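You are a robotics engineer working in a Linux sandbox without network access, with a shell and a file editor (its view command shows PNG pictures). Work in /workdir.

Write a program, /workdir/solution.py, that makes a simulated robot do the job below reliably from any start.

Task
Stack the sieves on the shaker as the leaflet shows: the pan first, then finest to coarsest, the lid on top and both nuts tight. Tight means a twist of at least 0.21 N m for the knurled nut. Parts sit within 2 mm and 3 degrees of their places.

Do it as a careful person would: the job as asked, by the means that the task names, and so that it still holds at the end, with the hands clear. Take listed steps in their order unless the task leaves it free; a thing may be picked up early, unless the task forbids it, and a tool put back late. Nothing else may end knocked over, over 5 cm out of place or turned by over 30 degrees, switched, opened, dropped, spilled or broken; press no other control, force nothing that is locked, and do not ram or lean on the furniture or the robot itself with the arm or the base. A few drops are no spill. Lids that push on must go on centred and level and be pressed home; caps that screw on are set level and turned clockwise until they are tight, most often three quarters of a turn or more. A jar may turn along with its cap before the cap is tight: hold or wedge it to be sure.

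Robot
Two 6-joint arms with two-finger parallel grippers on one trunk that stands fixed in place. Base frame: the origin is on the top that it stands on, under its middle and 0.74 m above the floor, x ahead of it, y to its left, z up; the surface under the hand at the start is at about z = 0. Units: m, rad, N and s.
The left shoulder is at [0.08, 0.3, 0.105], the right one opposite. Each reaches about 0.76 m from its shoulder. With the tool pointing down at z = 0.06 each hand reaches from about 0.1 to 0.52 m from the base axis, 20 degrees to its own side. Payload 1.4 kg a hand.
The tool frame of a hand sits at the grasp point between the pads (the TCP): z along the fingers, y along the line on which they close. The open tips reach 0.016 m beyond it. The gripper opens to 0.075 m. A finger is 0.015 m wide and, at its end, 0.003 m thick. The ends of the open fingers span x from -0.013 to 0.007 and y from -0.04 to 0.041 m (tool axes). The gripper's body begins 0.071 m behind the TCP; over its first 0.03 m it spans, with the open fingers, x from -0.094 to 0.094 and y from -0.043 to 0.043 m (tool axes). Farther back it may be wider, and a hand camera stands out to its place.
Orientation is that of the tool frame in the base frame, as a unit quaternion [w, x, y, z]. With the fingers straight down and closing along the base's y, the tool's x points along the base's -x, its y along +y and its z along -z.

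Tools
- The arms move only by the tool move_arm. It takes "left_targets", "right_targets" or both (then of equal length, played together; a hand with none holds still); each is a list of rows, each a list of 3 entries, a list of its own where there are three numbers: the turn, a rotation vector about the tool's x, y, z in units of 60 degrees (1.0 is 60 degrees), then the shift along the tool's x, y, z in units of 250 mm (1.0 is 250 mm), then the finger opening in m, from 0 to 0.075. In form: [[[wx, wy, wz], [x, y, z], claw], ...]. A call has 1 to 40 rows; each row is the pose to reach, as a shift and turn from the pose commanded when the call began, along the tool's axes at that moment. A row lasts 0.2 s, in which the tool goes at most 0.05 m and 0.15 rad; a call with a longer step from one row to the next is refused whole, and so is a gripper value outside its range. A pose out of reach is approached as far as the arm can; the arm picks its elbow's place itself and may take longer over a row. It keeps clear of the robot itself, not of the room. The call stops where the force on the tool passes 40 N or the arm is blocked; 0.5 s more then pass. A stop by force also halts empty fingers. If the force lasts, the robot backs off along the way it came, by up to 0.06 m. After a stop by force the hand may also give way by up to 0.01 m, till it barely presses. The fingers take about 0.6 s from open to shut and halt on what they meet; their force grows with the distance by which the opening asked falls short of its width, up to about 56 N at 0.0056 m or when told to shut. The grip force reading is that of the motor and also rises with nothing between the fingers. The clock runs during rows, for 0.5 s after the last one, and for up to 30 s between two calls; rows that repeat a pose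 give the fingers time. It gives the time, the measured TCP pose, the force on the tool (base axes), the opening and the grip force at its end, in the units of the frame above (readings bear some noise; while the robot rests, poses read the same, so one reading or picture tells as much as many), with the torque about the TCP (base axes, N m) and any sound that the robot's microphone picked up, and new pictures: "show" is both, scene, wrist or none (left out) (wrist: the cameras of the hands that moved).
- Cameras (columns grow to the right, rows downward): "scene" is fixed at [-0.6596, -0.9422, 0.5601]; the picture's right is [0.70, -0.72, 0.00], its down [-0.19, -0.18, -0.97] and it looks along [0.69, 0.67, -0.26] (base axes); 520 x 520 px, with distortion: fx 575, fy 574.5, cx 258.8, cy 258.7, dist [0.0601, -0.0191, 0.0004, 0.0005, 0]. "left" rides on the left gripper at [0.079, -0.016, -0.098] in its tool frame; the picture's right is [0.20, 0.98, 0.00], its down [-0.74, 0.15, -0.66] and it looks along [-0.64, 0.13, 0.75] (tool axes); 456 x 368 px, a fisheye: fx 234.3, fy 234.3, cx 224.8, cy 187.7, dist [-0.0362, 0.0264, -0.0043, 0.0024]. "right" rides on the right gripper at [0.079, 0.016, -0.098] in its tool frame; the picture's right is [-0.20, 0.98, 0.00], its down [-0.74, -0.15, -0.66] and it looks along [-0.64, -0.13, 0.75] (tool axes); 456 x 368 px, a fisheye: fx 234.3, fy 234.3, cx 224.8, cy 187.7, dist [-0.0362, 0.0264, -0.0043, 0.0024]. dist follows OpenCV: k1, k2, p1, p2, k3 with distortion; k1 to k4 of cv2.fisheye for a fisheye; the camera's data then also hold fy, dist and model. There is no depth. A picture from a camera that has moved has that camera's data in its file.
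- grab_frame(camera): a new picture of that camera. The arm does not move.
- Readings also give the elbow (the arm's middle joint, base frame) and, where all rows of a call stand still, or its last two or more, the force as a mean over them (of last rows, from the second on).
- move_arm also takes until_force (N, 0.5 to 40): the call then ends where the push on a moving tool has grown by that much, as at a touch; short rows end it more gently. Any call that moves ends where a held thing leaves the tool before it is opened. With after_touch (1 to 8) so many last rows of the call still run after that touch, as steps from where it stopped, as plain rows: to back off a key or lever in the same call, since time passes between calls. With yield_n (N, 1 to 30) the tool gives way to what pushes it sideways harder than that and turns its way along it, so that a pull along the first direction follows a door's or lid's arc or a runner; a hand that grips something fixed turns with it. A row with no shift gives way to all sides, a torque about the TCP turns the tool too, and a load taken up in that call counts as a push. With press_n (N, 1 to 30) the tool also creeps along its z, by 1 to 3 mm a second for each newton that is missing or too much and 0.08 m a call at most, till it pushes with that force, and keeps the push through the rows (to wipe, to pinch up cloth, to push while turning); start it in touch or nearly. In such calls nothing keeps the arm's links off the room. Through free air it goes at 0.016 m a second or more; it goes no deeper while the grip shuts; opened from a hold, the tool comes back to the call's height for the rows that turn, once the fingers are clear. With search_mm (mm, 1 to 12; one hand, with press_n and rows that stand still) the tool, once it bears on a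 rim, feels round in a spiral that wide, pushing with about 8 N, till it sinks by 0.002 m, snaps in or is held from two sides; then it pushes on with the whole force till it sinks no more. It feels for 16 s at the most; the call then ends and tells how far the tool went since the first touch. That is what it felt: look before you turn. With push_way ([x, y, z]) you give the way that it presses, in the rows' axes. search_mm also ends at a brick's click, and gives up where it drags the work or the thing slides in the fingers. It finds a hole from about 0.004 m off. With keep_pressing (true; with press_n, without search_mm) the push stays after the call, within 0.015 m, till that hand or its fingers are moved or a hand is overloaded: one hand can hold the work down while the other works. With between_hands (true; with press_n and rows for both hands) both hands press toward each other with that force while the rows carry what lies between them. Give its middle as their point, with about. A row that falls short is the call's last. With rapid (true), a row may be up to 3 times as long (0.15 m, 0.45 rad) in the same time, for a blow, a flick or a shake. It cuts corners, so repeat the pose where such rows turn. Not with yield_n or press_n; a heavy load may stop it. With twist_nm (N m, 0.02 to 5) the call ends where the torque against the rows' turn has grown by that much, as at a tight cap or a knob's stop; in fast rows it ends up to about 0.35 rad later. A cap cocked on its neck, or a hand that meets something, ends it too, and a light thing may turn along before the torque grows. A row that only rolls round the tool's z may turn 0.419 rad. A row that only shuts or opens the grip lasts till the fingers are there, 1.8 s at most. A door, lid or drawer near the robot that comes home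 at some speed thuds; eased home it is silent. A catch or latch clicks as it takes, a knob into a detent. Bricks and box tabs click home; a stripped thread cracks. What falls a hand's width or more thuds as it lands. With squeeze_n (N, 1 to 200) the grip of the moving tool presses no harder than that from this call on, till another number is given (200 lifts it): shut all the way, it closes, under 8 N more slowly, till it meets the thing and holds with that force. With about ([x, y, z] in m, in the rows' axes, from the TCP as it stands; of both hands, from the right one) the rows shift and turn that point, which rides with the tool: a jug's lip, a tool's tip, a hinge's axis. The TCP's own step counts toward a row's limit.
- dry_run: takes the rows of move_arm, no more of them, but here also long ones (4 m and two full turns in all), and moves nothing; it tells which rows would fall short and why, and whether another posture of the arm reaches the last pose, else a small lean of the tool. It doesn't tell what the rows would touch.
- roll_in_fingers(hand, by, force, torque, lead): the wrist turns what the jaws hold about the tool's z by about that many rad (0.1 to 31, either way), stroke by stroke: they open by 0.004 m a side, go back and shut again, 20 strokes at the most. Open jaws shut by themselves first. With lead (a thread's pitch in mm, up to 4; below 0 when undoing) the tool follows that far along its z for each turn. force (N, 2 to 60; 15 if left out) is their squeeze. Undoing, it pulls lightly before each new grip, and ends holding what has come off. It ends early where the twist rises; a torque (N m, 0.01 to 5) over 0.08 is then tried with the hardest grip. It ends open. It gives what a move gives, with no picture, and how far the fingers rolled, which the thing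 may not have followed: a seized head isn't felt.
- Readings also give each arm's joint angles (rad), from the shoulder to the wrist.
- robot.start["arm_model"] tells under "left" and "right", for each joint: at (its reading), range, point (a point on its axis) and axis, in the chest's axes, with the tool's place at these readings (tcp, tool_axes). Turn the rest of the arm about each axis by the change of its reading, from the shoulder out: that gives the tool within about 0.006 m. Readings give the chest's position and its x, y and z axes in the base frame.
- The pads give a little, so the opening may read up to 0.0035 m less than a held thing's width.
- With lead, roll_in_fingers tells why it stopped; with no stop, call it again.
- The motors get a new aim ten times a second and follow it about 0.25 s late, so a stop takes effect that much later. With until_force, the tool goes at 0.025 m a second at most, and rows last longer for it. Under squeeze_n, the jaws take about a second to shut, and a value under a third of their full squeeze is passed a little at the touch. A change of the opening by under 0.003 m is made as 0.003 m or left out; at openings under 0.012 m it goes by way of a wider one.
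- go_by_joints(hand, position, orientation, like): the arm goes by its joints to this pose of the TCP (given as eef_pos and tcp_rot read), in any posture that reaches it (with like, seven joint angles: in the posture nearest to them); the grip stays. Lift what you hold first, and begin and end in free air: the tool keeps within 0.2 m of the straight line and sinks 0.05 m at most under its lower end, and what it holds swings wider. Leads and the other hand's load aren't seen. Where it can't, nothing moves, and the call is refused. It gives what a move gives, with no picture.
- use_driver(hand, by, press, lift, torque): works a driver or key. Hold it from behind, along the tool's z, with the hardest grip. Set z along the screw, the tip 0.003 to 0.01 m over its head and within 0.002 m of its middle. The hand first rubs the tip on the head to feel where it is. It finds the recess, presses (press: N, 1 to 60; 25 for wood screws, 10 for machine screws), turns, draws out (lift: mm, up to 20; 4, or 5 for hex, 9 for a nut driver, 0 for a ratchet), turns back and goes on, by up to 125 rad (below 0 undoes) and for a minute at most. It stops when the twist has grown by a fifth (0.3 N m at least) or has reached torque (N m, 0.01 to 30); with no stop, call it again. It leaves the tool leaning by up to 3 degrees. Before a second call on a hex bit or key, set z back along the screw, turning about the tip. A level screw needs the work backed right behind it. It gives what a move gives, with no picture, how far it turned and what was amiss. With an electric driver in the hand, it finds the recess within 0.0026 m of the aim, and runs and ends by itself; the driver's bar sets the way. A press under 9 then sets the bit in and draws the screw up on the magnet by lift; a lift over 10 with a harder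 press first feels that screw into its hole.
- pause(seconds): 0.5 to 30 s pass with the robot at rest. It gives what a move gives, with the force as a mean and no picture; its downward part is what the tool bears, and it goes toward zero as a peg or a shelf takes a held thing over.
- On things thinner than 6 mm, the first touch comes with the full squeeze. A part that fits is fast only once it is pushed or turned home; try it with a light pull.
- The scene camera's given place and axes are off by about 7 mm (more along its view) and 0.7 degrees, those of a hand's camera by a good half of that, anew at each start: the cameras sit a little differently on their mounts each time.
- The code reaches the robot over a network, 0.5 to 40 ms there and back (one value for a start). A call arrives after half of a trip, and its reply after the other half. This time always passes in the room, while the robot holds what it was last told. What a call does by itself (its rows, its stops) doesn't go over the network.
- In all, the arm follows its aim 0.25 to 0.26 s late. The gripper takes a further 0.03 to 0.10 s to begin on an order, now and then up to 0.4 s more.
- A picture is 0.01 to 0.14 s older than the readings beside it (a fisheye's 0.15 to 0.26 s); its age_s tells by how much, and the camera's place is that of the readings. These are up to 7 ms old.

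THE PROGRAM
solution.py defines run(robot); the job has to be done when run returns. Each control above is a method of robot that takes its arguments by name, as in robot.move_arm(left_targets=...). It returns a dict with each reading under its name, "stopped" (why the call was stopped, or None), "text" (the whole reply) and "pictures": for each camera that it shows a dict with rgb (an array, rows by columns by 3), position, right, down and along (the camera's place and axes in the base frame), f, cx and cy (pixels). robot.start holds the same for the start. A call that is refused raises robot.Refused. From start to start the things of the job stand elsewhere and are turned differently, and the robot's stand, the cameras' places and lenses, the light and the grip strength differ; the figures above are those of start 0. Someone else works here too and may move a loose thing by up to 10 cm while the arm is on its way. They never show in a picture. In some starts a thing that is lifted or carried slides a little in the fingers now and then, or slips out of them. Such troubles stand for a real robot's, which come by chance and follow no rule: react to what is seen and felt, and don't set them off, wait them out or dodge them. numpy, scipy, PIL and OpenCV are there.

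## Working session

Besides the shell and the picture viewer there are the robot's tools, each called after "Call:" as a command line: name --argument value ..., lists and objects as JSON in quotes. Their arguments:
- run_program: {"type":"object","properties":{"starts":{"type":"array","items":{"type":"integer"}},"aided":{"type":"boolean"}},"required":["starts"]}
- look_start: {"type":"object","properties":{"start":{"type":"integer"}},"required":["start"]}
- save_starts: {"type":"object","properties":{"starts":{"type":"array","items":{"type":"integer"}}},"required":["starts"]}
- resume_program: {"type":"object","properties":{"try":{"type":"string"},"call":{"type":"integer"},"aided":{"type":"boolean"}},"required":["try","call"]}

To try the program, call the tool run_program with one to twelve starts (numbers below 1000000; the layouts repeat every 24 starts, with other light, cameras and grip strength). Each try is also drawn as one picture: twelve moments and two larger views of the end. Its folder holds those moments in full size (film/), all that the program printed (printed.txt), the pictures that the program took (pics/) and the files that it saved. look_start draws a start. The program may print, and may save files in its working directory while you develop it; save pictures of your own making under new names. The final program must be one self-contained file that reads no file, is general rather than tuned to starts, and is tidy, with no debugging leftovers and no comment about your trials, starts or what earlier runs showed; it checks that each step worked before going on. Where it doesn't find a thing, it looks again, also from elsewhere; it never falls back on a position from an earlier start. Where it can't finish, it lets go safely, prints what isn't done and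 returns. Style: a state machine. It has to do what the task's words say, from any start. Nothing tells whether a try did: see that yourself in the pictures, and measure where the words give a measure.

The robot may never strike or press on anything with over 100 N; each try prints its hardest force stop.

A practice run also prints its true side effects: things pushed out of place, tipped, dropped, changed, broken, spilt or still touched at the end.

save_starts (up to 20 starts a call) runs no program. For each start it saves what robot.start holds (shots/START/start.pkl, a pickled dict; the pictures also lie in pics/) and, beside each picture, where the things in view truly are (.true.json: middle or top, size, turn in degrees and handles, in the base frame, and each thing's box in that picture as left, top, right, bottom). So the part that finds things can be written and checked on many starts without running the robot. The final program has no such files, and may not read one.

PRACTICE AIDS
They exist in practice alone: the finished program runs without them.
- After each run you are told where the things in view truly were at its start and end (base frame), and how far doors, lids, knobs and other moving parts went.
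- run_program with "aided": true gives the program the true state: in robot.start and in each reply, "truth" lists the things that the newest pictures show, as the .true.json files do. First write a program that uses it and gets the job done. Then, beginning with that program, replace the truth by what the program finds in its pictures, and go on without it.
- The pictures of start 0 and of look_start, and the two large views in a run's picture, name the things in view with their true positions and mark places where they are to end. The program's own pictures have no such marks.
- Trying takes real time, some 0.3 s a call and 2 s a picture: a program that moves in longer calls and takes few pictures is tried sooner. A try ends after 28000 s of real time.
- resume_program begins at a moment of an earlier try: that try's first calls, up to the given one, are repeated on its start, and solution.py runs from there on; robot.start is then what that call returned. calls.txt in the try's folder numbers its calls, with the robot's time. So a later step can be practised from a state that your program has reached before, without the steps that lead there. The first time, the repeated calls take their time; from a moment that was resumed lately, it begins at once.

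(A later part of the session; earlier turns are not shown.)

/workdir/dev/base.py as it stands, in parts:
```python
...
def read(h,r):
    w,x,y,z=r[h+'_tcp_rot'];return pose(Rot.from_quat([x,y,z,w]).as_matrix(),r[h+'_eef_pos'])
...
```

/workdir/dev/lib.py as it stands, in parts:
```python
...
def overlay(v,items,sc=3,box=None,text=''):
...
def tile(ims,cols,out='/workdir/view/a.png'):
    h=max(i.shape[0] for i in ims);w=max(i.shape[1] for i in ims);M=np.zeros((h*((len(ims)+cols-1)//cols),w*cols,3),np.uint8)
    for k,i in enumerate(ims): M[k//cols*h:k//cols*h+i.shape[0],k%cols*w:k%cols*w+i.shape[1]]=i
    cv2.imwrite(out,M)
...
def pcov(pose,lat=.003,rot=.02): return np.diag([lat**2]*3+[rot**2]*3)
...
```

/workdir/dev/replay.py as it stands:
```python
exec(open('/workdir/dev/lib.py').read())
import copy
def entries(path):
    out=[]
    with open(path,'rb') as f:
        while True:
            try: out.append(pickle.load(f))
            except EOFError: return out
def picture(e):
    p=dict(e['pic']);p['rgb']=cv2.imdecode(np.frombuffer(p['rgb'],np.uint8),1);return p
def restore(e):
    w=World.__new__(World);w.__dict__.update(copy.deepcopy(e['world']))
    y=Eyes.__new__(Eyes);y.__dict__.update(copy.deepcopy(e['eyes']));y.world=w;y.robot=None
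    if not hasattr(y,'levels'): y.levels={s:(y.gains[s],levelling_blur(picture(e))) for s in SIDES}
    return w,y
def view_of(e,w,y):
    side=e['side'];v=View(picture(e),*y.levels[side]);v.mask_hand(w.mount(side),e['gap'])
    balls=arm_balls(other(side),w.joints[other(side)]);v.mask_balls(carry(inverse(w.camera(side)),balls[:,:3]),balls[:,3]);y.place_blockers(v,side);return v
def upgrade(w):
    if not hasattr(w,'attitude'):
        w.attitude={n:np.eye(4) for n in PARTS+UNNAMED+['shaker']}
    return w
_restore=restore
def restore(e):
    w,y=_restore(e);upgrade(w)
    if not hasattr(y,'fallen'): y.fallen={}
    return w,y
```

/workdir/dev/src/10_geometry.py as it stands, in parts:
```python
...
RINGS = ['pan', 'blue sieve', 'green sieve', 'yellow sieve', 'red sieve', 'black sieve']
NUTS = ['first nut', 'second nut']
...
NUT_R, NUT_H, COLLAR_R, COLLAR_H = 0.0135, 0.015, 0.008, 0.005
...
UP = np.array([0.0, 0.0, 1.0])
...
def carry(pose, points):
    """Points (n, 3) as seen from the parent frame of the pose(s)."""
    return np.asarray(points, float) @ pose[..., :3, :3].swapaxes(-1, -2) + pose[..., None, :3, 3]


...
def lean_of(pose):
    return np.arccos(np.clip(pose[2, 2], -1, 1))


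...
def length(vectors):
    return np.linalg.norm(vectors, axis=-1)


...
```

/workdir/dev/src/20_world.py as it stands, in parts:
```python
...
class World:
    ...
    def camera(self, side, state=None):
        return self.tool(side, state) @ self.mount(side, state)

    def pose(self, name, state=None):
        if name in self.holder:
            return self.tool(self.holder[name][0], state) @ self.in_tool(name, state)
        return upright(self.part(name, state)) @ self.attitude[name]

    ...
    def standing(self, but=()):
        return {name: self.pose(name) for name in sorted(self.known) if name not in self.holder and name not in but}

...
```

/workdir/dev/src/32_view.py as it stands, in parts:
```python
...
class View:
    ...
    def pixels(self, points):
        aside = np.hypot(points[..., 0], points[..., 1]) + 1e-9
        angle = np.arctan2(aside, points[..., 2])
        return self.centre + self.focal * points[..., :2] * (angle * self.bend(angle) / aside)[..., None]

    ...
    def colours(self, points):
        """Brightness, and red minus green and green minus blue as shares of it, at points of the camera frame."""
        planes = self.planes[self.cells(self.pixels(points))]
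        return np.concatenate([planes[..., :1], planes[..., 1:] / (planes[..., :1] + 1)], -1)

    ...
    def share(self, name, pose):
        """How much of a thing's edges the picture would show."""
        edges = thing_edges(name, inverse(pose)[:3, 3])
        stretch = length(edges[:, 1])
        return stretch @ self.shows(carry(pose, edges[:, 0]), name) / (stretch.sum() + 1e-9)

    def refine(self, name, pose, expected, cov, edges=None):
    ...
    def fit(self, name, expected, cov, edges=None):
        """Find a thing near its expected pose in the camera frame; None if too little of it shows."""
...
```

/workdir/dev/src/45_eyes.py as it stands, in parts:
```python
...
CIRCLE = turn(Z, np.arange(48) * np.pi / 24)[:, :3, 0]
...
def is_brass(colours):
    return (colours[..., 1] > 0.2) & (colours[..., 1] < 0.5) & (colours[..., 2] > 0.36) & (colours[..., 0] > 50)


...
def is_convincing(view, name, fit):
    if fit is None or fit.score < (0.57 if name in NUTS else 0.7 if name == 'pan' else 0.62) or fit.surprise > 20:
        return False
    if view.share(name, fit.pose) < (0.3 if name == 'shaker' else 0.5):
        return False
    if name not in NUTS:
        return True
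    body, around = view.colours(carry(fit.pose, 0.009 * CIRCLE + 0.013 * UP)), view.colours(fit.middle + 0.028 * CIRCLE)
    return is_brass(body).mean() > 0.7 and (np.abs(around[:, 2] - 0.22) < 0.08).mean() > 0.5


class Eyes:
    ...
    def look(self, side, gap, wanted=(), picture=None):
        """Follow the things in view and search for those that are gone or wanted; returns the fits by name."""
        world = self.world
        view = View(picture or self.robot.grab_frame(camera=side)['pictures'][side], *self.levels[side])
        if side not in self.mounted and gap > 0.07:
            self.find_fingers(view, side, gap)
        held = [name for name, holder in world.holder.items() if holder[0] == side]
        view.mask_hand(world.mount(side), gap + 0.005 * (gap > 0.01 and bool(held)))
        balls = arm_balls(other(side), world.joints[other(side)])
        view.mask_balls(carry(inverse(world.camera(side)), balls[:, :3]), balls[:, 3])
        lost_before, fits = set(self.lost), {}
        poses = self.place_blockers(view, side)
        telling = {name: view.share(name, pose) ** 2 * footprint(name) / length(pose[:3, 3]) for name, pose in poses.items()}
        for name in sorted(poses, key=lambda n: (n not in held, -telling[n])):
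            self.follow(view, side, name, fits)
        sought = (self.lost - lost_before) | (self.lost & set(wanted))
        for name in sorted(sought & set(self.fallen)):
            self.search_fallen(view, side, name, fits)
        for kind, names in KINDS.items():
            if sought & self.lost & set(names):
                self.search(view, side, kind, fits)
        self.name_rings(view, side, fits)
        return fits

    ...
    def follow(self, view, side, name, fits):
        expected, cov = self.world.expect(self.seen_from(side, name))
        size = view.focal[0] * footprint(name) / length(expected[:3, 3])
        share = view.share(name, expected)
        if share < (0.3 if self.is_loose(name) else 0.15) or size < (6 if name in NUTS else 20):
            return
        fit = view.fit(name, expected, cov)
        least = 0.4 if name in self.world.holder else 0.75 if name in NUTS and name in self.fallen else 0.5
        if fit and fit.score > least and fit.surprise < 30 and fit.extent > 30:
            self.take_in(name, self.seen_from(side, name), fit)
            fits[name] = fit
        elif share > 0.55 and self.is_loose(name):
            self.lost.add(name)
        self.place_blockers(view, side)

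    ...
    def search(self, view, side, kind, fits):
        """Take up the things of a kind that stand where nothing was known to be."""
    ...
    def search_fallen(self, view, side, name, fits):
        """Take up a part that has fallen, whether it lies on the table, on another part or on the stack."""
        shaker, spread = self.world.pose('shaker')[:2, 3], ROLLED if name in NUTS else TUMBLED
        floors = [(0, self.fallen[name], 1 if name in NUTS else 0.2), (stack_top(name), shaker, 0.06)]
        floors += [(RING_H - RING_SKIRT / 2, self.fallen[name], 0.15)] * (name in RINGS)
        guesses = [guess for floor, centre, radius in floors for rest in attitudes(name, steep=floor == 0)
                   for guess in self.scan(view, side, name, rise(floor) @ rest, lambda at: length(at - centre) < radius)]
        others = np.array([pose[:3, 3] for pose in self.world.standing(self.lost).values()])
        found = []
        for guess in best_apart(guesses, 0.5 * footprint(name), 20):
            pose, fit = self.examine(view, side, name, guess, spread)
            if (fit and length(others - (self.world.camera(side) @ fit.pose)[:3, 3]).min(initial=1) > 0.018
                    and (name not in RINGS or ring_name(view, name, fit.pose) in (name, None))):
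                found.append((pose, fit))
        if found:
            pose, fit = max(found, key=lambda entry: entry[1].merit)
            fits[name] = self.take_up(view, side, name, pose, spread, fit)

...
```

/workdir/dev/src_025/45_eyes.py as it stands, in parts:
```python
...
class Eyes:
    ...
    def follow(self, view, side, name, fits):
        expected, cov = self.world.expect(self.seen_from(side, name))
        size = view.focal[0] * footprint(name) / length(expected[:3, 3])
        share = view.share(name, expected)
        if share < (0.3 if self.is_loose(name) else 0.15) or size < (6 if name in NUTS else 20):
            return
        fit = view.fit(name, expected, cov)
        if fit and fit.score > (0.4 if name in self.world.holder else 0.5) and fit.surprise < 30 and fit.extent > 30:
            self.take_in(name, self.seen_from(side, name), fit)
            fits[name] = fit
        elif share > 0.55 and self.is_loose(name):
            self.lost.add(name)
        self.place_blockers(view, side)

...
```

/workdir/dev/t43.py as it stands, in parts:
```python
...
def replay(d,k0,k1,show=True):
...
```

View /workdir/view/a.png

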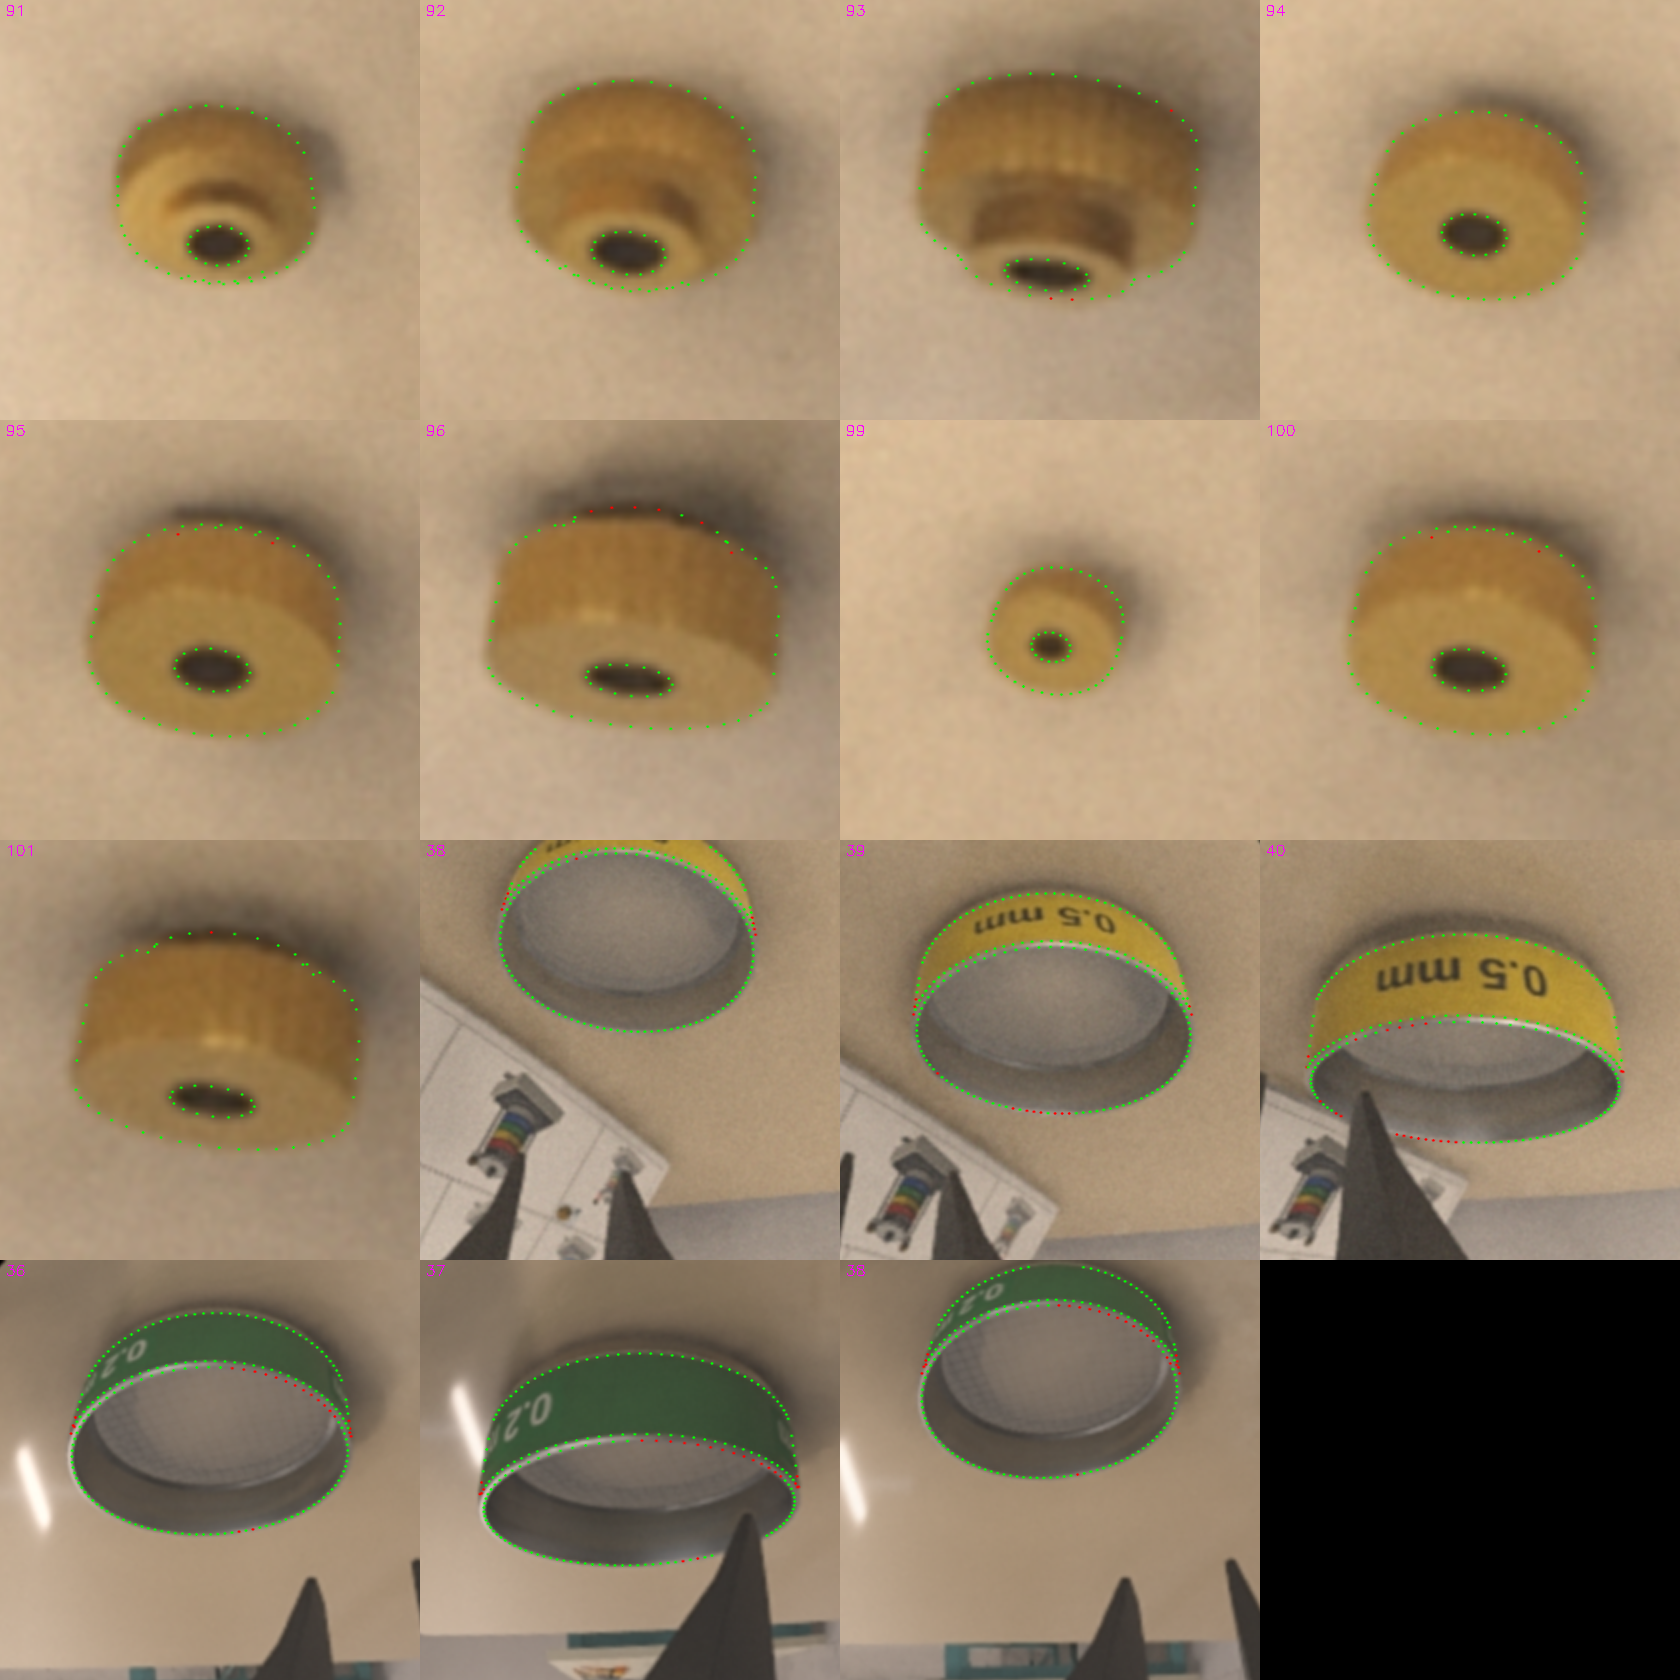

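```bash
cd /workdir; cat > dev/t50.py <<'EOF'
exec(open('/workdir/dev/replay.py').read())
rows=[]
for d in sorted(glob.glob('/workdir/runs/025_*')):
    E=entries(d+'/log.pkl')
    for k,e in enumerate(E):
        for n in NUTS:
            if n in e['fits'] and n not in e['world']['holder'] and e['after'][n][2,3]<.03:
                w,y=restore(e);v=view_of(e,w,y);f=e['fits'][n];P=f['pose']
                g=v.refine(n,P,P,pcov(P,.002,.005))
                if not g or v.share(n,P)<.5: continue
                top,around=(v.colours(carry(P,p)) for p in (0.009*CIRCLE+NUT_H*UP,0.03*CIRCLE))
                body,ar2=v.colours(carry(P,0.009*CIRCLE+0.013*UP)),v.colours(f['middle']+0.028*CIRCLE)
                r=(f['score'],g.score,is_brass(top).mean(),(abs(around[:,2]-.22)<.08).mean(),is_brass(body).mean(),(abs(ar2[:,2]-.22)<.08).mean());rows.append(r)
                if r[2]<=.7 or r[3]<=.5 or r[4]<=.7 or r[5]<=.5: print(d[-2:],k,e['tag'],np.round(r,2),round(length(P[:3,3]),2),np.median(top,0),np.percentile(ar2[:,2],(25,50,75)))
rows=np.array(rows);print(len(rows),rows.mean(0),np.percentile(rows[:,1]-rows[:,0],(1,10,50,90)))
EOF
export OMP_NUM_THREADS=1 OPENBLAS_NUM_THREADS=1; python dev/t50.py
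```

```text
26 7 approach [0.59 0.67 0.46 0.6  0.73 0.52] 0.47 [86.577   0.2549  0.3407] [0.1052 0.1511 0.1732]
26 9 lift [0.61 0.63 0.42 0.58 0.67 0.5 ] 0.46 [79.5499  0.254   0.3443] [0.1027 0.1413 0.1751]
26 67 approach [0.75 0.77 0.   0.81 0.   0.9 ] 0.17 [227.2064   0.1141   0.2651] [0.15   0.1577 0.1726]
27 9 carry [0.86 0.89 0.38 0.48 0.48 0.75] 0.3 [190.6327   0.2023   0.3466] [0.1423 0.1611 0.1731]
27 10 line_up [0.88 0.9  0.56 0.6  0.56 0.73] 0.22 [220.2871   0.2186   0.4349] [0.1574 0.1744 0.1986]
27 13 lower [0.89 0.89 1.   0.48 0.96 0.81] 0.2 [195.6933   0.2268   0.4142] [0.1616 0.172  0.1851]
27 16 approach [0.71 0.71 0.04 0.83 0.52 0.92] 0.36 [127.3732   0.2305   0.312 ] [0.1711 0.1832 0.2029]
27 27 carry [0.88 0.89 0.52 0.56 0.65 0.65] 0.33 [196.9195   0.2055   0.3779] [0.1127 0.1592 0.1807]
27 28 line_up [0.87 0.88 0.58 0.54 0.58 0.67] 0.26 [209.5785   0.2059   0.434 ] [0.162  0.1783 0.203 ]
27 28 line_up [0.88 0.88 0.23 0.65 0.4  0.81] 0.35 [220.6521   0.1902   0.3673] [0.1451 0.1556 0.1779]
27 29 line_up [0.87 0.9  0.54 0.58 0.56 0.81] 0.25 [218.3391   0.21     0.4259] [0.1624 0.1748 0.1913]
27 29 line_up [0.87 0.89 0.54 0.73 0.77 0.79] 0.35 [225.339    0.2006   0.369 ] [0.1518 0.1586 0.178 ]
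27 30 line_up [0.86 0.87 0.58 0.6  0.58 0.79] 0.25 [220.0314   0.2133   0.4358] [0.1573 0.1747 0.1862]
27 30 line_up [0.89 0.89 0.33 0.67 0.6  0.81] 0.34 [228.6412   0.1918   0.3724] [0.1448 0.1556 0.1767]
27 31 lower [0.89 0.89 0.62 0.67 0.58 0.81] 0.24 [210.6308   0.2131   0.4276] [0.1589 0.1769 0.1911]
27 31 lower [0.85 0.88 0.65 0.83 0.9  0.85] 0.35 [214.2853   0.2057   0.3683] [0.147  0.1571 0.1736]
27 32 inspect [0.9  0.91 0.17 0.62 0.15 0.56] 0.36 [218.2873   0.1734   0.3699] [0.1366 0.1596 0.1779]
27 81 take [0.74 0.75 0.02 0.81 0.42 0.81] 0.14 [91.3481  0.218   0.3223] [0.1625 0.1803 0.2006]
27 89 approach [0.86 0.86 0.12 0.77 0.19 0.83] 0.17 [231.5359   0.1635   0.3706] [0.1454 0.1522 0.1821]
27 90 take [0.78 0.78 0.15 0.77 0.27 0.71] 0.14 [201.4267   0.2051   0.3495] [0.1388 0.1571 0.1674]
29 9 line_up [0.63 0.67 0.17 0.85 0.48 1.  ] 0.5 [87.0506  0.2616  0.3311] [0.1777 0.1834 0.1938]
29 10 line_up [0.55 0.62 0.08 0.83 0.48 1.  ] 0.5 [88.0342  0.263   0.3213] [0.1739 0.18   0.1911]
29 11 line_up [0.58 0.62 0.19 0.85 0.54 1.  ] 0.5 [83.7852  0.2643  0.3025] [0.1754 0.18   0.1924]
29 12 lower [0.57 0.61 0.1  0.85 0.6  1.  ] 0.5 [86.6972  0.2603  0.3097] [0.167  0.1742 0.1865]
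29 13 centre [0.6  0.64 0.1  0.85 0.4  1.  ] 0.5 [83.4554  0.2445  0.2786] [0.1672 0.1758 0.1893]
29 14 centre [0.59 0.61 0.   0.85 0.4  0.98] 0.5 [93.0118  0.2454  0.2943] [0.1637 0.1759 0.1902]
29 15 centre [0.55 0.61 0.08 0.85 0.6  0.96] 0.5 [85.0808  0.2493  0.3013] [0.1634 0.1733 0.1896]
29 18 approach [0.8  0.83 0.29 0.83 0.56 0.81] 0.39 [129.9292   0.2367   0.3405] [0.1542 0.1653 0.1776]
29 19 take [0.66 0.66 0.   0.08 0.5  0.35] 0.37 [143.0509   0.2089   0.2615] [0.0711 0.0994 0.1565]
29 20 lift [0.81 0.87 0.4  0.83 0.71 0.85] 0.39 [136.9643   0.2401   0.3424] [0.1577 0.1701 0.1761]
29 28 take [0.72 0.77 0.   0.73 0.35 0.79] 0.32 [133.8989   0.2131   0.2733] [0.146  0.1536 0.16  ]
29 41 set_down [0.58 0.61 0.   0.81 0.42 0.75] 0.24 [104.8037   0.2102   0.2375] [0.1386 0.1527 0.1809]
29 57 take [0.82 0.84 0.5  0.83 0.9  1.  ] 0.24 [124.4492   0.2466   0.3608] [0.1739 0.1797 0.1972]
29 83 lower [0.81 0.83 0.67 0.69 1.   0.94] 0.53 [89.2847  0.2943  0.3863] [0.1902 0.1986 0.2048]
29 86 take [0.77 0.77 0.65 0.81 0.75 0.9 ] 0.15 [90.5268  0.2735  0.3671] [0.1683 0.179  0.1866]
30 7 approach [0.73 0.77 0.   0.85 0.15 1.  ] 0.32 [85.0739  0.252   0.3087] [0.1685 0.1762 0.1818]
30 8 take [0.5  0.57 0.   0.85 0.   0.73] 0.3 [78.5386  0.2102  0.2251] [0.1385 0.1612 0.1771]
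30 9 lift [0.71 0.74 0.   0.85 0.02 1.  ] 0.32 [91.2757  0.2467  0.3027] [0.1649 0.1747 0.179 ]
30 10 carry [0.82 0.84 0.08 0.83 0.48 1.  ] 0.3 [92.9222  0.3044  0.3229] [0.1785 0.1878 0.196 ]
30 27 line_up [0.83 0.79 0.48 0.42 0.54 0.48] 0.33 [145.6943   0.2518   0.3309] [-0.3239  0.0974  0.17  ]
30 28 line_up [0.76 0.8  0.29 0.35 0.38 0.42] 0.33 [125.7178   0.0714  -0.0658] [-0.3972  0.0491  0.1675]
30 29 line_up [0.72 0.8  0.29 0.35 0.38 0.42] 0.33 [129.5391   0.0819  -0.0355] [-0.39    0.0468  0.1658]
30 30 line_up [0.79 0.82 0.31 0.33 0.4  0.4 ] 0.33 [120.1468   0.1814   0.1683] [-0.3859  0.0464  0.1656]
30 34 inspect [0.77 0.63 0.42 0.42 0.44 0.62] 0.35 [127.309    0.213    0.2932] [0.0411 0.1715 0.1792]
30 36 approach [0.81 0.83 0.56 0.83 0.73 0.88] 0.3 [96.739   0.2786  0.363 ] [0.1655 0.1729 0.1818]
30 37 take [0.6  0.62 0.   0.83 0.12 0.69] 0.28 [87.4072  0.2376  0.2743] [0.1299 0.1594 0.1678]
30 40 take [0.65 0.65 0.   0.83 0.06 0.69] 0.27 [80.7047  0.2439  0.2859] [0.1256 0.1583 0.1677]
30 45 lower [0.86 0.87 0.6  0.83 0.85 1.  ] 0.37 [90.0263  0.2813  0.3661] [0.1794 0.1852 0.1914]
30 48 approach [0.8  0.85 0.38 0.56 0.73 0.69] 0.32 [152.1535   0.2441   0.3533] [0.1132 0.1604 0.1701]
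30 53 carry [0.81 0.84 0.52 0.69 0.67 0.9 ] 0.41 [139.7894   0.2537   0.3654] [0.1693 0.1757 0.1848]
30 88 take [0.77 0.79 0.35 0.81 0.52 1.  ] 0.15 [98.3344  0.2726  0.3527] [0.1581 0.1691 0.1782]
30 96 take [0.77 0.75 0.15 0.85 0.33 1.  ] 0.15 [84.1253  0.2607  0.3488] [0.166  0.1735 0.1806]
31 7 approach [0.73 0.76 0.31 0.83 0.65 1.  ] 0.41 [99.6374  0.2474  0.3166] [0.1831 0.2052 0.2216]
31 8 take [0.54 0.55 0.04 0.85 0.48 0.88] 0.39 [97.2013  0.2317  0.2806] [0.1637 0.1833 0.2174]
31 9 lift [0.7  0.72 0.27 0.83 0.75 0.94] 0.4 [94.2272  0.2549  0.3267] [0.1766 0.2078 0.2209]
31 30 take [0.63 0.67 0.   0.85 0.42 1.  ] 0.32 [113.5114   0.2341   0.2876] [0.1746 0.1892 0.2013]
31 31 lift [0.83 0.85 0.62 0.83 0.96 1.  ] 0.34 [105.7974   0.2757   0.3814] [0.1873 0.1937 0.203 ]
31 54 approach [0.85 0.86 0.4  0.62 0.71 0.9 ] 0.31 [177.7632   0.2183   0.3572] [0.1539 0.164  0.1705]
31 54 approach [0.76 0.78 0.   0.54 0.19 0.48] 0.44 [175.9371   0.199    0.2798] [0.1325 0.1387 0.1523]
31 55 take [0.73 0.74 0.   0.67 0.33 0.88] 0.3 [159.6791   0.1999   0.2977] [0.1468 0.1563 0.1648]
31 56 lift [0.86 0.88 0.44 0.69 0.58 0.88] 0.31 [173.4796   0.2205   0.3541] [0.1548 0.1608 0.1666]
31 82 take [0.78 0.77 0.4  0.81 0.69 0.67] 0.15 [93.5726  0.2575  0.3557] [0.1053 0.1778 0.1979]
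31 82 take [0.75 0.73 0.   0.81 0.5  0.96] 0.2 [127.7679   0.2354   0.3107] [0.1514 0.1587 0.1953]
31 90 take [0.78 0.8  0.6  0.79 0.77 0.96] 0.15 [114.2367   0.263    0.3692] [0.1525 0.1703 0.1825]
32 88 take [0.74 0.76 0.54 0.81 0.69 1.  ] 0.14 [96.6962  0.2718  0.3609] [0.1708 0.1802 0.1944]
33 27 carry [0.86 0.88 0.67 0.69 0.85 0.73] 0.33 [99.7655  0.2742  0.389 ] [0.1012 0.18   0.193 ]
33 28 line_up [0.84 0.87 0.52 0.54 0.65 0.62] 0.36 [88.3438  0.2659  0.3604] [0.0802 0.1751 0.1937]
33 29 line_up [0.77 0.81 0.19 0.52 0.56 0.5 ] 0.35 [84.1035  0.2472  0.3331] [0.0876 0.136  0.1907]
33 30 line_up [0.77 0.79 0.31 0.5  0.65 0.52] 0.35 [84.5424  0.2526  0.3397] [0.0863 0.1533 0.1916]
33 31 lower [0.78 0.76 0.19 0.44 0.65 0.5 ] 0.35 [80.7878  0.2531  0.3323] [0.0886 0.1391 0.1933]
33 32 centre [0.76 0.76 0.25 0.44 0.6  0.5 ] 0.35 [85.7551  0.2508  0.3282] [0.0856 0.1425 0.1918]
33 33 inspect [0.86 0.88 0.54 0.6  0.75 0.67] 0.36 [85.7727  0.2602  0.3729] [0.0921 0.1787 0.1937]
33 88 approach [0.81 0.82 0.25 0.75 0.62 0.75] 0.33 [110.583    0.2581   0.3458] [0.1492 0.1726 0.1934]
33 89 take [0.59 0.62 0.   0.73 0.31 0.85] 0.31 [129.4926   0.2151   0.2391] [0.1473 0.156  0.1909]
33 90 lift [0.81 0.85 0.33 0.71 0.62 0.75] 0.33 [113.7665   0.2607   0.3492] [0.146  0.1781 0.1908]
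34 8 take [0.69 0.78 0.1  0.83 0.58 0.67] 0.28 [108.5849   0.243    0.3124] [0.1261 0.1723 0.1819]
34 14 lower [0.79 0.84 0.65 0.83 0.96 1.  ] 0.29 [110.6787   0.2676   0.3792] [0.1811 0.1904 0.2074]
34 15 centre [0.81 0.86 0.67 0.83 0.98 1.  ] 0.29 [107.7779   0.2713   0.3785] [0.1817 0.1878 0.2041]
34 29 take [0.75 0.8  0.02 0.81 0.58 0.75] 0.26 [118.3547   0.2491   0.3296] [0.1421 0.168  0.1775]
34 73 approach [0.57 0.63 0.1  0.85 0.56 1.  ] 0.51 [109.5258   0.2361   0.3005] [0.1629 0.1705 0.1883]
34 74 take [0.8  0.81 0.48 0.81 0.56 0.73] 0.15 [87.0312  0.263   0.3596] [0.139  0.1799 0.1903]
34 74 take [0.53 0.67 0.   0.94 0.65 0.77] 0.49 [127.1016   0.2176   0.2811] [0.141  0.1553 0.1714]
34 75 lift [0.56 0.58 0.02 0.85 0.42 1.  ] 0.51 [124.0383   0.2293   0.2673] [0.1609 0.1697 0.1888]
35 10 approach [0.62 0.64 0.12 0.52 0.42 0.56] 0.51 [101.5538   0.2251   0.2736] [0.1076 0.1597 0.1715]
35 12 lift [0.59 0.61 0.06 0.48 0.48 0.58] 0.51 [96.7691  0.2342  0.2907] [0.1068 0.1587 0.1684]
35 88 take [0.77 0.77 0.   0.85 0.52 0.65] 0.14 [76.701   0.2446  0.342 ] [0.1169 0.1859 0.1994]
35 104 take [0.79 0.79 0.04 0.88 0.4  0.71] 0.14 [75.4564  0.2288  0.3332] [0.1223 0.185  0.191 ]
37 9 lift [0.8  0.85 0.33 0.83 0.62 0.71] 0.35 [96.0759  0.2562  0.3434] [0.1355 0.17   0.179 ]
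37 26 approach [0.78 0.85 0.4  0.83 0.88 1.  ] 0.36 [109.5824   0.2612   0.3581] [0.1713 0.1809 0.1913]
37 27 take [0.66 0.67 0.   0.38 0.44 0.58] 0.34 [119.9708   0.2341   0.2943] [0.1226 0.1515 0.1691]
37 94 take [0.72 0.71 0.08 0.65 0.42 0.52] 0.14 [98.0637  0.2207  0.3315] [0.0689 0.1449 0.1832]
38 27 approach [0.77 0.81 0.19 0.83 0.67 1.  ] 0.36 [140.0284   0.2358   0.3454] [0.1579 0.1637 0.1717]
38 28 take [0.6  0.71 0.   0.38 0.5  0.4 ] 0.35 [139.2846   0.2146   0.2654] [0.1264 0.1377 0.144 ]
382 [0.8437 0.8646 0.8068 0.8231 0.8784 0.9194] [-0.0209  0.0012  0.0188  0.0437]
```

```bash
cd /workdir; cat > /tmp/ed.py <<'EOF'
def sub(path, old, new, count=1):
    s=open(path).read(); assert s.count(old)>=1,(path,old[:60]); assert count!=1 or s.count(old)==1,(path,old[:60],s.count(old))
    open(path,'w').write(s.replace(old,new))
g,w,m,v,sp,e,a,p,j=[f'/workdir/dev/src/{n}.py' for n in '10_geometry 20_world 30_models 32_view 40_space 45_eyes 50_arm 60_plans 70_job'.split()]
EOF
cat > /tmp/ed2.py <<'EOF'
exec(open('/tmp/ed.py').read())
sub(e,'''        least = 0.4 if name in self.world.holder else 0.75 if name in NUTS and name in self.fallen else 0.5
        if fit and fit.score > least and''','''        if fit and fit.score > (0.4 if name in self.world.holder else 0.5) and''')
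sub(e,'''        for name in sorted(sought & set(self.fallen)):
            self.search_fallen(view, side, name, fits)
''','''        for name in sorted(self.fallen):
            if name in sought or name in fits and fits[name].score < (0.75 if name in NUTS else 0.6):
                self.search_fallen(view, side, name, fits)
''')
sub(e,'''self.world.standing(self.lost).values()])
        found = []''','''self.world.standing(self.lost | {name}).values()])
        found = []''')
sub(e,'''            if (fit and length(others - (self.world.camera(side) @ fit.pose)[:3, 3]).min(initial=1) > 0.018
''','''            if (fit and (name not in fits or fit.score > fits[name].score + 0.03)
                    and length(others - (self.world.camera(side) @ fit.pose)[:3, 3]).min() > 0.018
''')
sub(e,'''    return is_brass(body).mean() > 0.7 and (np.abs(around[:, 2] - 0.22) < 0.08).mean() > 0.5''',
'''    return is_brass(body).mean() > (0.2 if fit.score > 0.72 else 0.7) and (np.abs(around[:, 2] - 0.2) < 0.08).mean() > 0.5''')
sub(e,'''(colours[..., 1] > 0.2) & (colours[..., 1] < 0.5) & (colours[..., 2] > 0.36)''','''(colours[..., 1] > 0.16) & (colours[..., 1] < 0.5) & (colours[..., 2] > 0.32)''')
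EOF
python /tmp/ed2.py; cat > dev/t51.py <<'EOF'
# nut search on all logged looks: hits, misses, ghosts
exec(open('/workdir/dev/replay.py').read())
part=int(sys.argv[1]);tot=dict(n=0,hit=0,ghost=0,wrong=0,looks=0);ims=[];mode=sys.argv[2]
for d in sorted(glob.glob('/workdir/runs/025_*'))[part::2]:
    E=entries(d+'/log.pkl')
    for k,e in enumerate(E):
        if any(n in e['world']['holder'] or n in e['eyes']['fixed'] for n in NUTS) or k<4 or (e['tag'] in('line_up','lower','centre') and k%4): continue
        if mode=='fallen' and k%3: continue
        w,y=restore(e);true=[x['after'][n] for x in E[4:k+12] for n in NUTS if n in x['after'] and n not in x['lost']]
        for n in NUTS: y.lost.add(n);y.fallen.update({n:np.zeros(2)} if mode=='fallen' else {})
        y.lost-=set(RINGS)&set(e['after'])&w.known
        v=view_of(e,w,y);f={};tot['looks']+=1
        if mode=='fallen': [y.search_fallen(v,e['side'],n,f) for n in NUTS]
        else: y.search(v,e['side'],NUTS[0],f)
        for n in NUTS:
            if n in e['fits'] and e['fits'][n]['score']>.7 and length(e['fits'][n]['pose'][:3,3])<.35:
                tot['n']+=1;hit=any(length(w.pose(m)[:2,3]-e['after'][n][:2,3])<.015 for m in f);tot['hit']+=hit
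                if not hit: print('miss',d[-2:],k,e['tag'],round(e['fits'][n]['score'],2),round(length(e['fits'][n]['pose'][:3,3]),2))
        for m in f:
            ghost=min([length(w.pose(m)[:2,3]-P[:2,3]) for P in true]+[1])>.025;wrong=lean_of(w.pose(m))>.3
            if ghost or wrong:
                tot['ghost' if ghost else 'wrong']+=1;print('GHOST' if ghost else 'wrong',d[-2:],k,w.pose(m)[:3,3],round(f[m].score,2),round(lean_of(w.pose(m)),2),round(length(f[m].middle),2))
                c=v.pixels(f[m].middle).astype(int);x0,y0=np.clip(c-35,0,[456-70,368-70]);ims.append(overlay(v,[(m,f[m].pose,None)],3,(x0,y0,x0+70,y0+70),f'{d[-2:]} {k}'))
print(tot)
if ims: tile(ims[:32],8,f'/workdir/view/{"ab"[part]}.png')
EOF
export OMP_NUM_THREADS=1 OPENBLAS_NUM_THREADS=1; (python dev/t51.py 0 plain > /tmp/a.txt & python dev/t51.py 1 plain > /tmp/b.txt; wait); cat /tmp/a.txt /tmp/b.txt
```

```text
miss 26 67 approach 0.75 0.17
miss 31 16 inspect 0.91 0.18
miss 31 19 take 0.92 0.11
miss 31 21 carry 0.92 0.18
miss 31 30 take 0.73 0.21
miss 31 31 lift 0.83 0.21
miss 33 38 carry 0.91 0.18
miss 35 16 lower 0.91 0.13
miss 35 28 lower 0.92 0.17
miss 35 33 carry 0.94 0.22
miss 38 12 line_up 0.87 0.25
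miss 38 16 inspect 0.9 0.26
{'n': 82, 'hit': 70, 'ghost': 0, 'wrong': 0, 'looks': 318}
miss 27 12 line_up 0.88 0.2
miss 27 15 inspect 0.88 0.22
miss 27 32 inspect 0.89 0.26
miss 27 45 carry 0.88 0.34
miss 30 28 line_up 0.76 0.33
miss 30 32 centre 0.76 0.33
miss 30 34 inspect 0.77 0.35
miss 32 5 survey 0.9 0.23
miss 34 10 carry 0.82 0.3
miss 41 7 survey 0.89 0.27
miss 41 42 carry 0.93 0.21
{'n': 85, 'hit': 74, 'ghost': 0, 'wrong': 0, 'looks': 341}
```

```bash
cd /workdir; export OMP_NUM_THREADS=1 OPENBLAS_NUM_THREADS=1; cat > dev/t52.py <<'EOF'
exec(open('/workdir/dev/replay.py').read())
ims=[]
for d,ks in (('31',(16,19,30,31)),('35',(16,33)),('38',(12,)),('27',(12,32)),('32',(5,)),('41',(7,42))):
    E=entries(f'/workdir/runs/025_start{d}/log.pkl')
    for k in ks:
        e=E[k];w,y=restore(e);v=view_of(e,w,y)
        for n in NUTS:
            if n in e['fits']:
                f=e['fits'][n];c=v.pixels(f['middle']).astype(int);x0,y0=np.clip(c-35,0,[456-70,368-70]);ims.append(overlay(v,[(n,f['pose'],None)],3,(x0,y0,x0+70,y0+70),f'{d} {k} sh {v.share(n,f["pose"]):.2f}'))
tile(ims,6,'/workdir/view/c.png')
EOF
python dev/t52.py; (timeout 560 python -u dev/t51.py 0 fallen > /tmp/a.txt & timeout 560 python -u dev/t51.py 1 fallen > /tmp/b.txt; wait); cat /tmp/a.txt /tmp/b.txt
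```

```text
GHOST 26 6 [0.3988 0.5445 0.0135] 0.78 1.57 0.4
wrong 29 18 [0.4476 0.3411 0.015 ] 0.61 3.13 0.48
wrong 29 21 [ 0.3278 -0.1676  0.0054] 0.7 0.76 0.34
wrong 29 27 [ 0.3405 -0.1896  0.015 ] 0.63 3.14 0.35
wrong 29 30 [ 0.3303 -0.1738  0.0053] 0.61 0.73 0.35
wrong 29 36 [0.4396 0.3465 0.0053] 0.59 0.73 0.39
wrong 29 48 [ 0.3298 -0.1762  0.0135] 0.6 1.58 0.35
wrong 29 69 [ 0.3377 -0.1775  0.0053] 0.74 0.73 0.39
wrong 29 78 [0.4636 0.3666 0.015 ] 0.76 3.14 0.59
wrong 29 84 [0.4531 0.3557 0.015 ] 0.72 3.14 0.55
wrong 31 12 [0.233  0.1348 0.015 ] 0.6 3.11 0.16
miss 31 21 carry 0.92 0.18
wrong 31 21 [ 0.2578 -0.0373  0.015 ] 0.7 3.14 0.29
wrong 31 24 [ 0.2556 -0.0297  0.015 ] 0.7 3.14 0.27
wrong 31 27 [ 0.2548 -0.0311  0.015 ] 0.71 3.14 0.28
miss 31 30 take 0.73 0.21
wrong 31 57 [ 0.2546 -0.0125  0.0135] 0.68 1.57 0.33
wrong 31 60 [ 0.2548 -0.0092  0.0135] 0.72 1.57 0.3
wrong 33 15 [0.1168 0.2102 0.015 ] 0.77 3.11 0.24
wrong 33 33 [0.1235 0.2059 0.0053] 0.72 0.73 0.35
wrong 35 24 [0.2416 0.083  0.015 ] 0.67 3.13 0.19
wrong 35 33 [0.2424 0.0884 0.015 ] 0.61 3.14 0.22
GHOST 35 48 [0.7327 0.1381 0.0135] 0.87 1.57 0.51
wrong 35 87 [0.2445 0.0898 0.0151] 0.65 3.14 0.16
GHOST 38 6 [0.4015 0.3482 0.0135] 0.73 1.58 0.35
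GHOST 38 6 [0.3612 0.3225 0.0053] 0.59 0.73 0.33
wrong 38 9 [ 0.2983 -0.1592  0.015 ] 0.64 3.13 0.24
miss 38 12 line_up 0.87 0.25
wrong 38 21 [ 0.2998 -0.1848  0.015 ] 0.65 3.14 0.34
wrong 38 24 [ 0.2976 -0.1784  0.015 ] 0.66 3.14 0.3
wrong 38 42 [ 0.2914 -0.1808  0.0135] 0.6 1.57 0.35
{'n': 26, 'hit': 23, 'ghost': 4, 'wrong': 24, 'looks': 111}
miss 27 12 line_up 0.88 0.2
miss 27 15 inspect 0.88 0.22
miss 27 45 carry 0.88 0.34
wrong 30 42 [0.1845 0.0632 0.015 ] 0.73 3.14 0.38
wrong 30 63 [0.1905 0.0533 0.0053] 0.65 0.73 0.39
wrong 30 87 [ 0.4287 -0.3545  0.0151] 0.66 3.13 0.17
GHOST 32 18 [0.4397 0.4309 0.0135] 0.76 1.57 0.38
wrong 32 21 [0.1716 0.002  0.015 ] 0.62 3.14 0.21
GHOST 32 60 [0.5595 0.1554 0.0135] 0.69 1.57 0.4
wrong 34 9 [ 0.3735 -0.1974  0.015 ] 0.61 3.13 0.3
wrong 34 12 [0.1922 0.1401 0.015 ] 0.64 3.13 0.3
wrong 34 36 [0.1916 0.1368 0.015 ] 0.74 3.14 0.34
wrong 34 63 [ 0.3624 -0.2096  0.0053] 0.7 0.73 0.38
wrong 37 27 [0.1503 0.2342 0.015 ] 0.58 3.13 0.35
wrong 37 51 [ 0.3542 -0.0716  0.0053] 0.67 0.73 0.38
wrong 37 60 [ 0.3555 -0.0667  0.0053] 0.67 0.73 0.39
wrong 37 93 [0.1411 0.2198 0.0151] 0.61 3.12 0.17
miss 41 42 carry 0.93 0.21
wrong 41 42 [0.2663 0.2969 0.015 ] 0.71 3.13 0.23
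GHOST 41 60 [0.5267 0.2551 0.0135] 0.59 1.57 0.36
{'n': 32, 'hit': 28, 'ghost': 3, 'wrong': 13, 'looks': 114}
```

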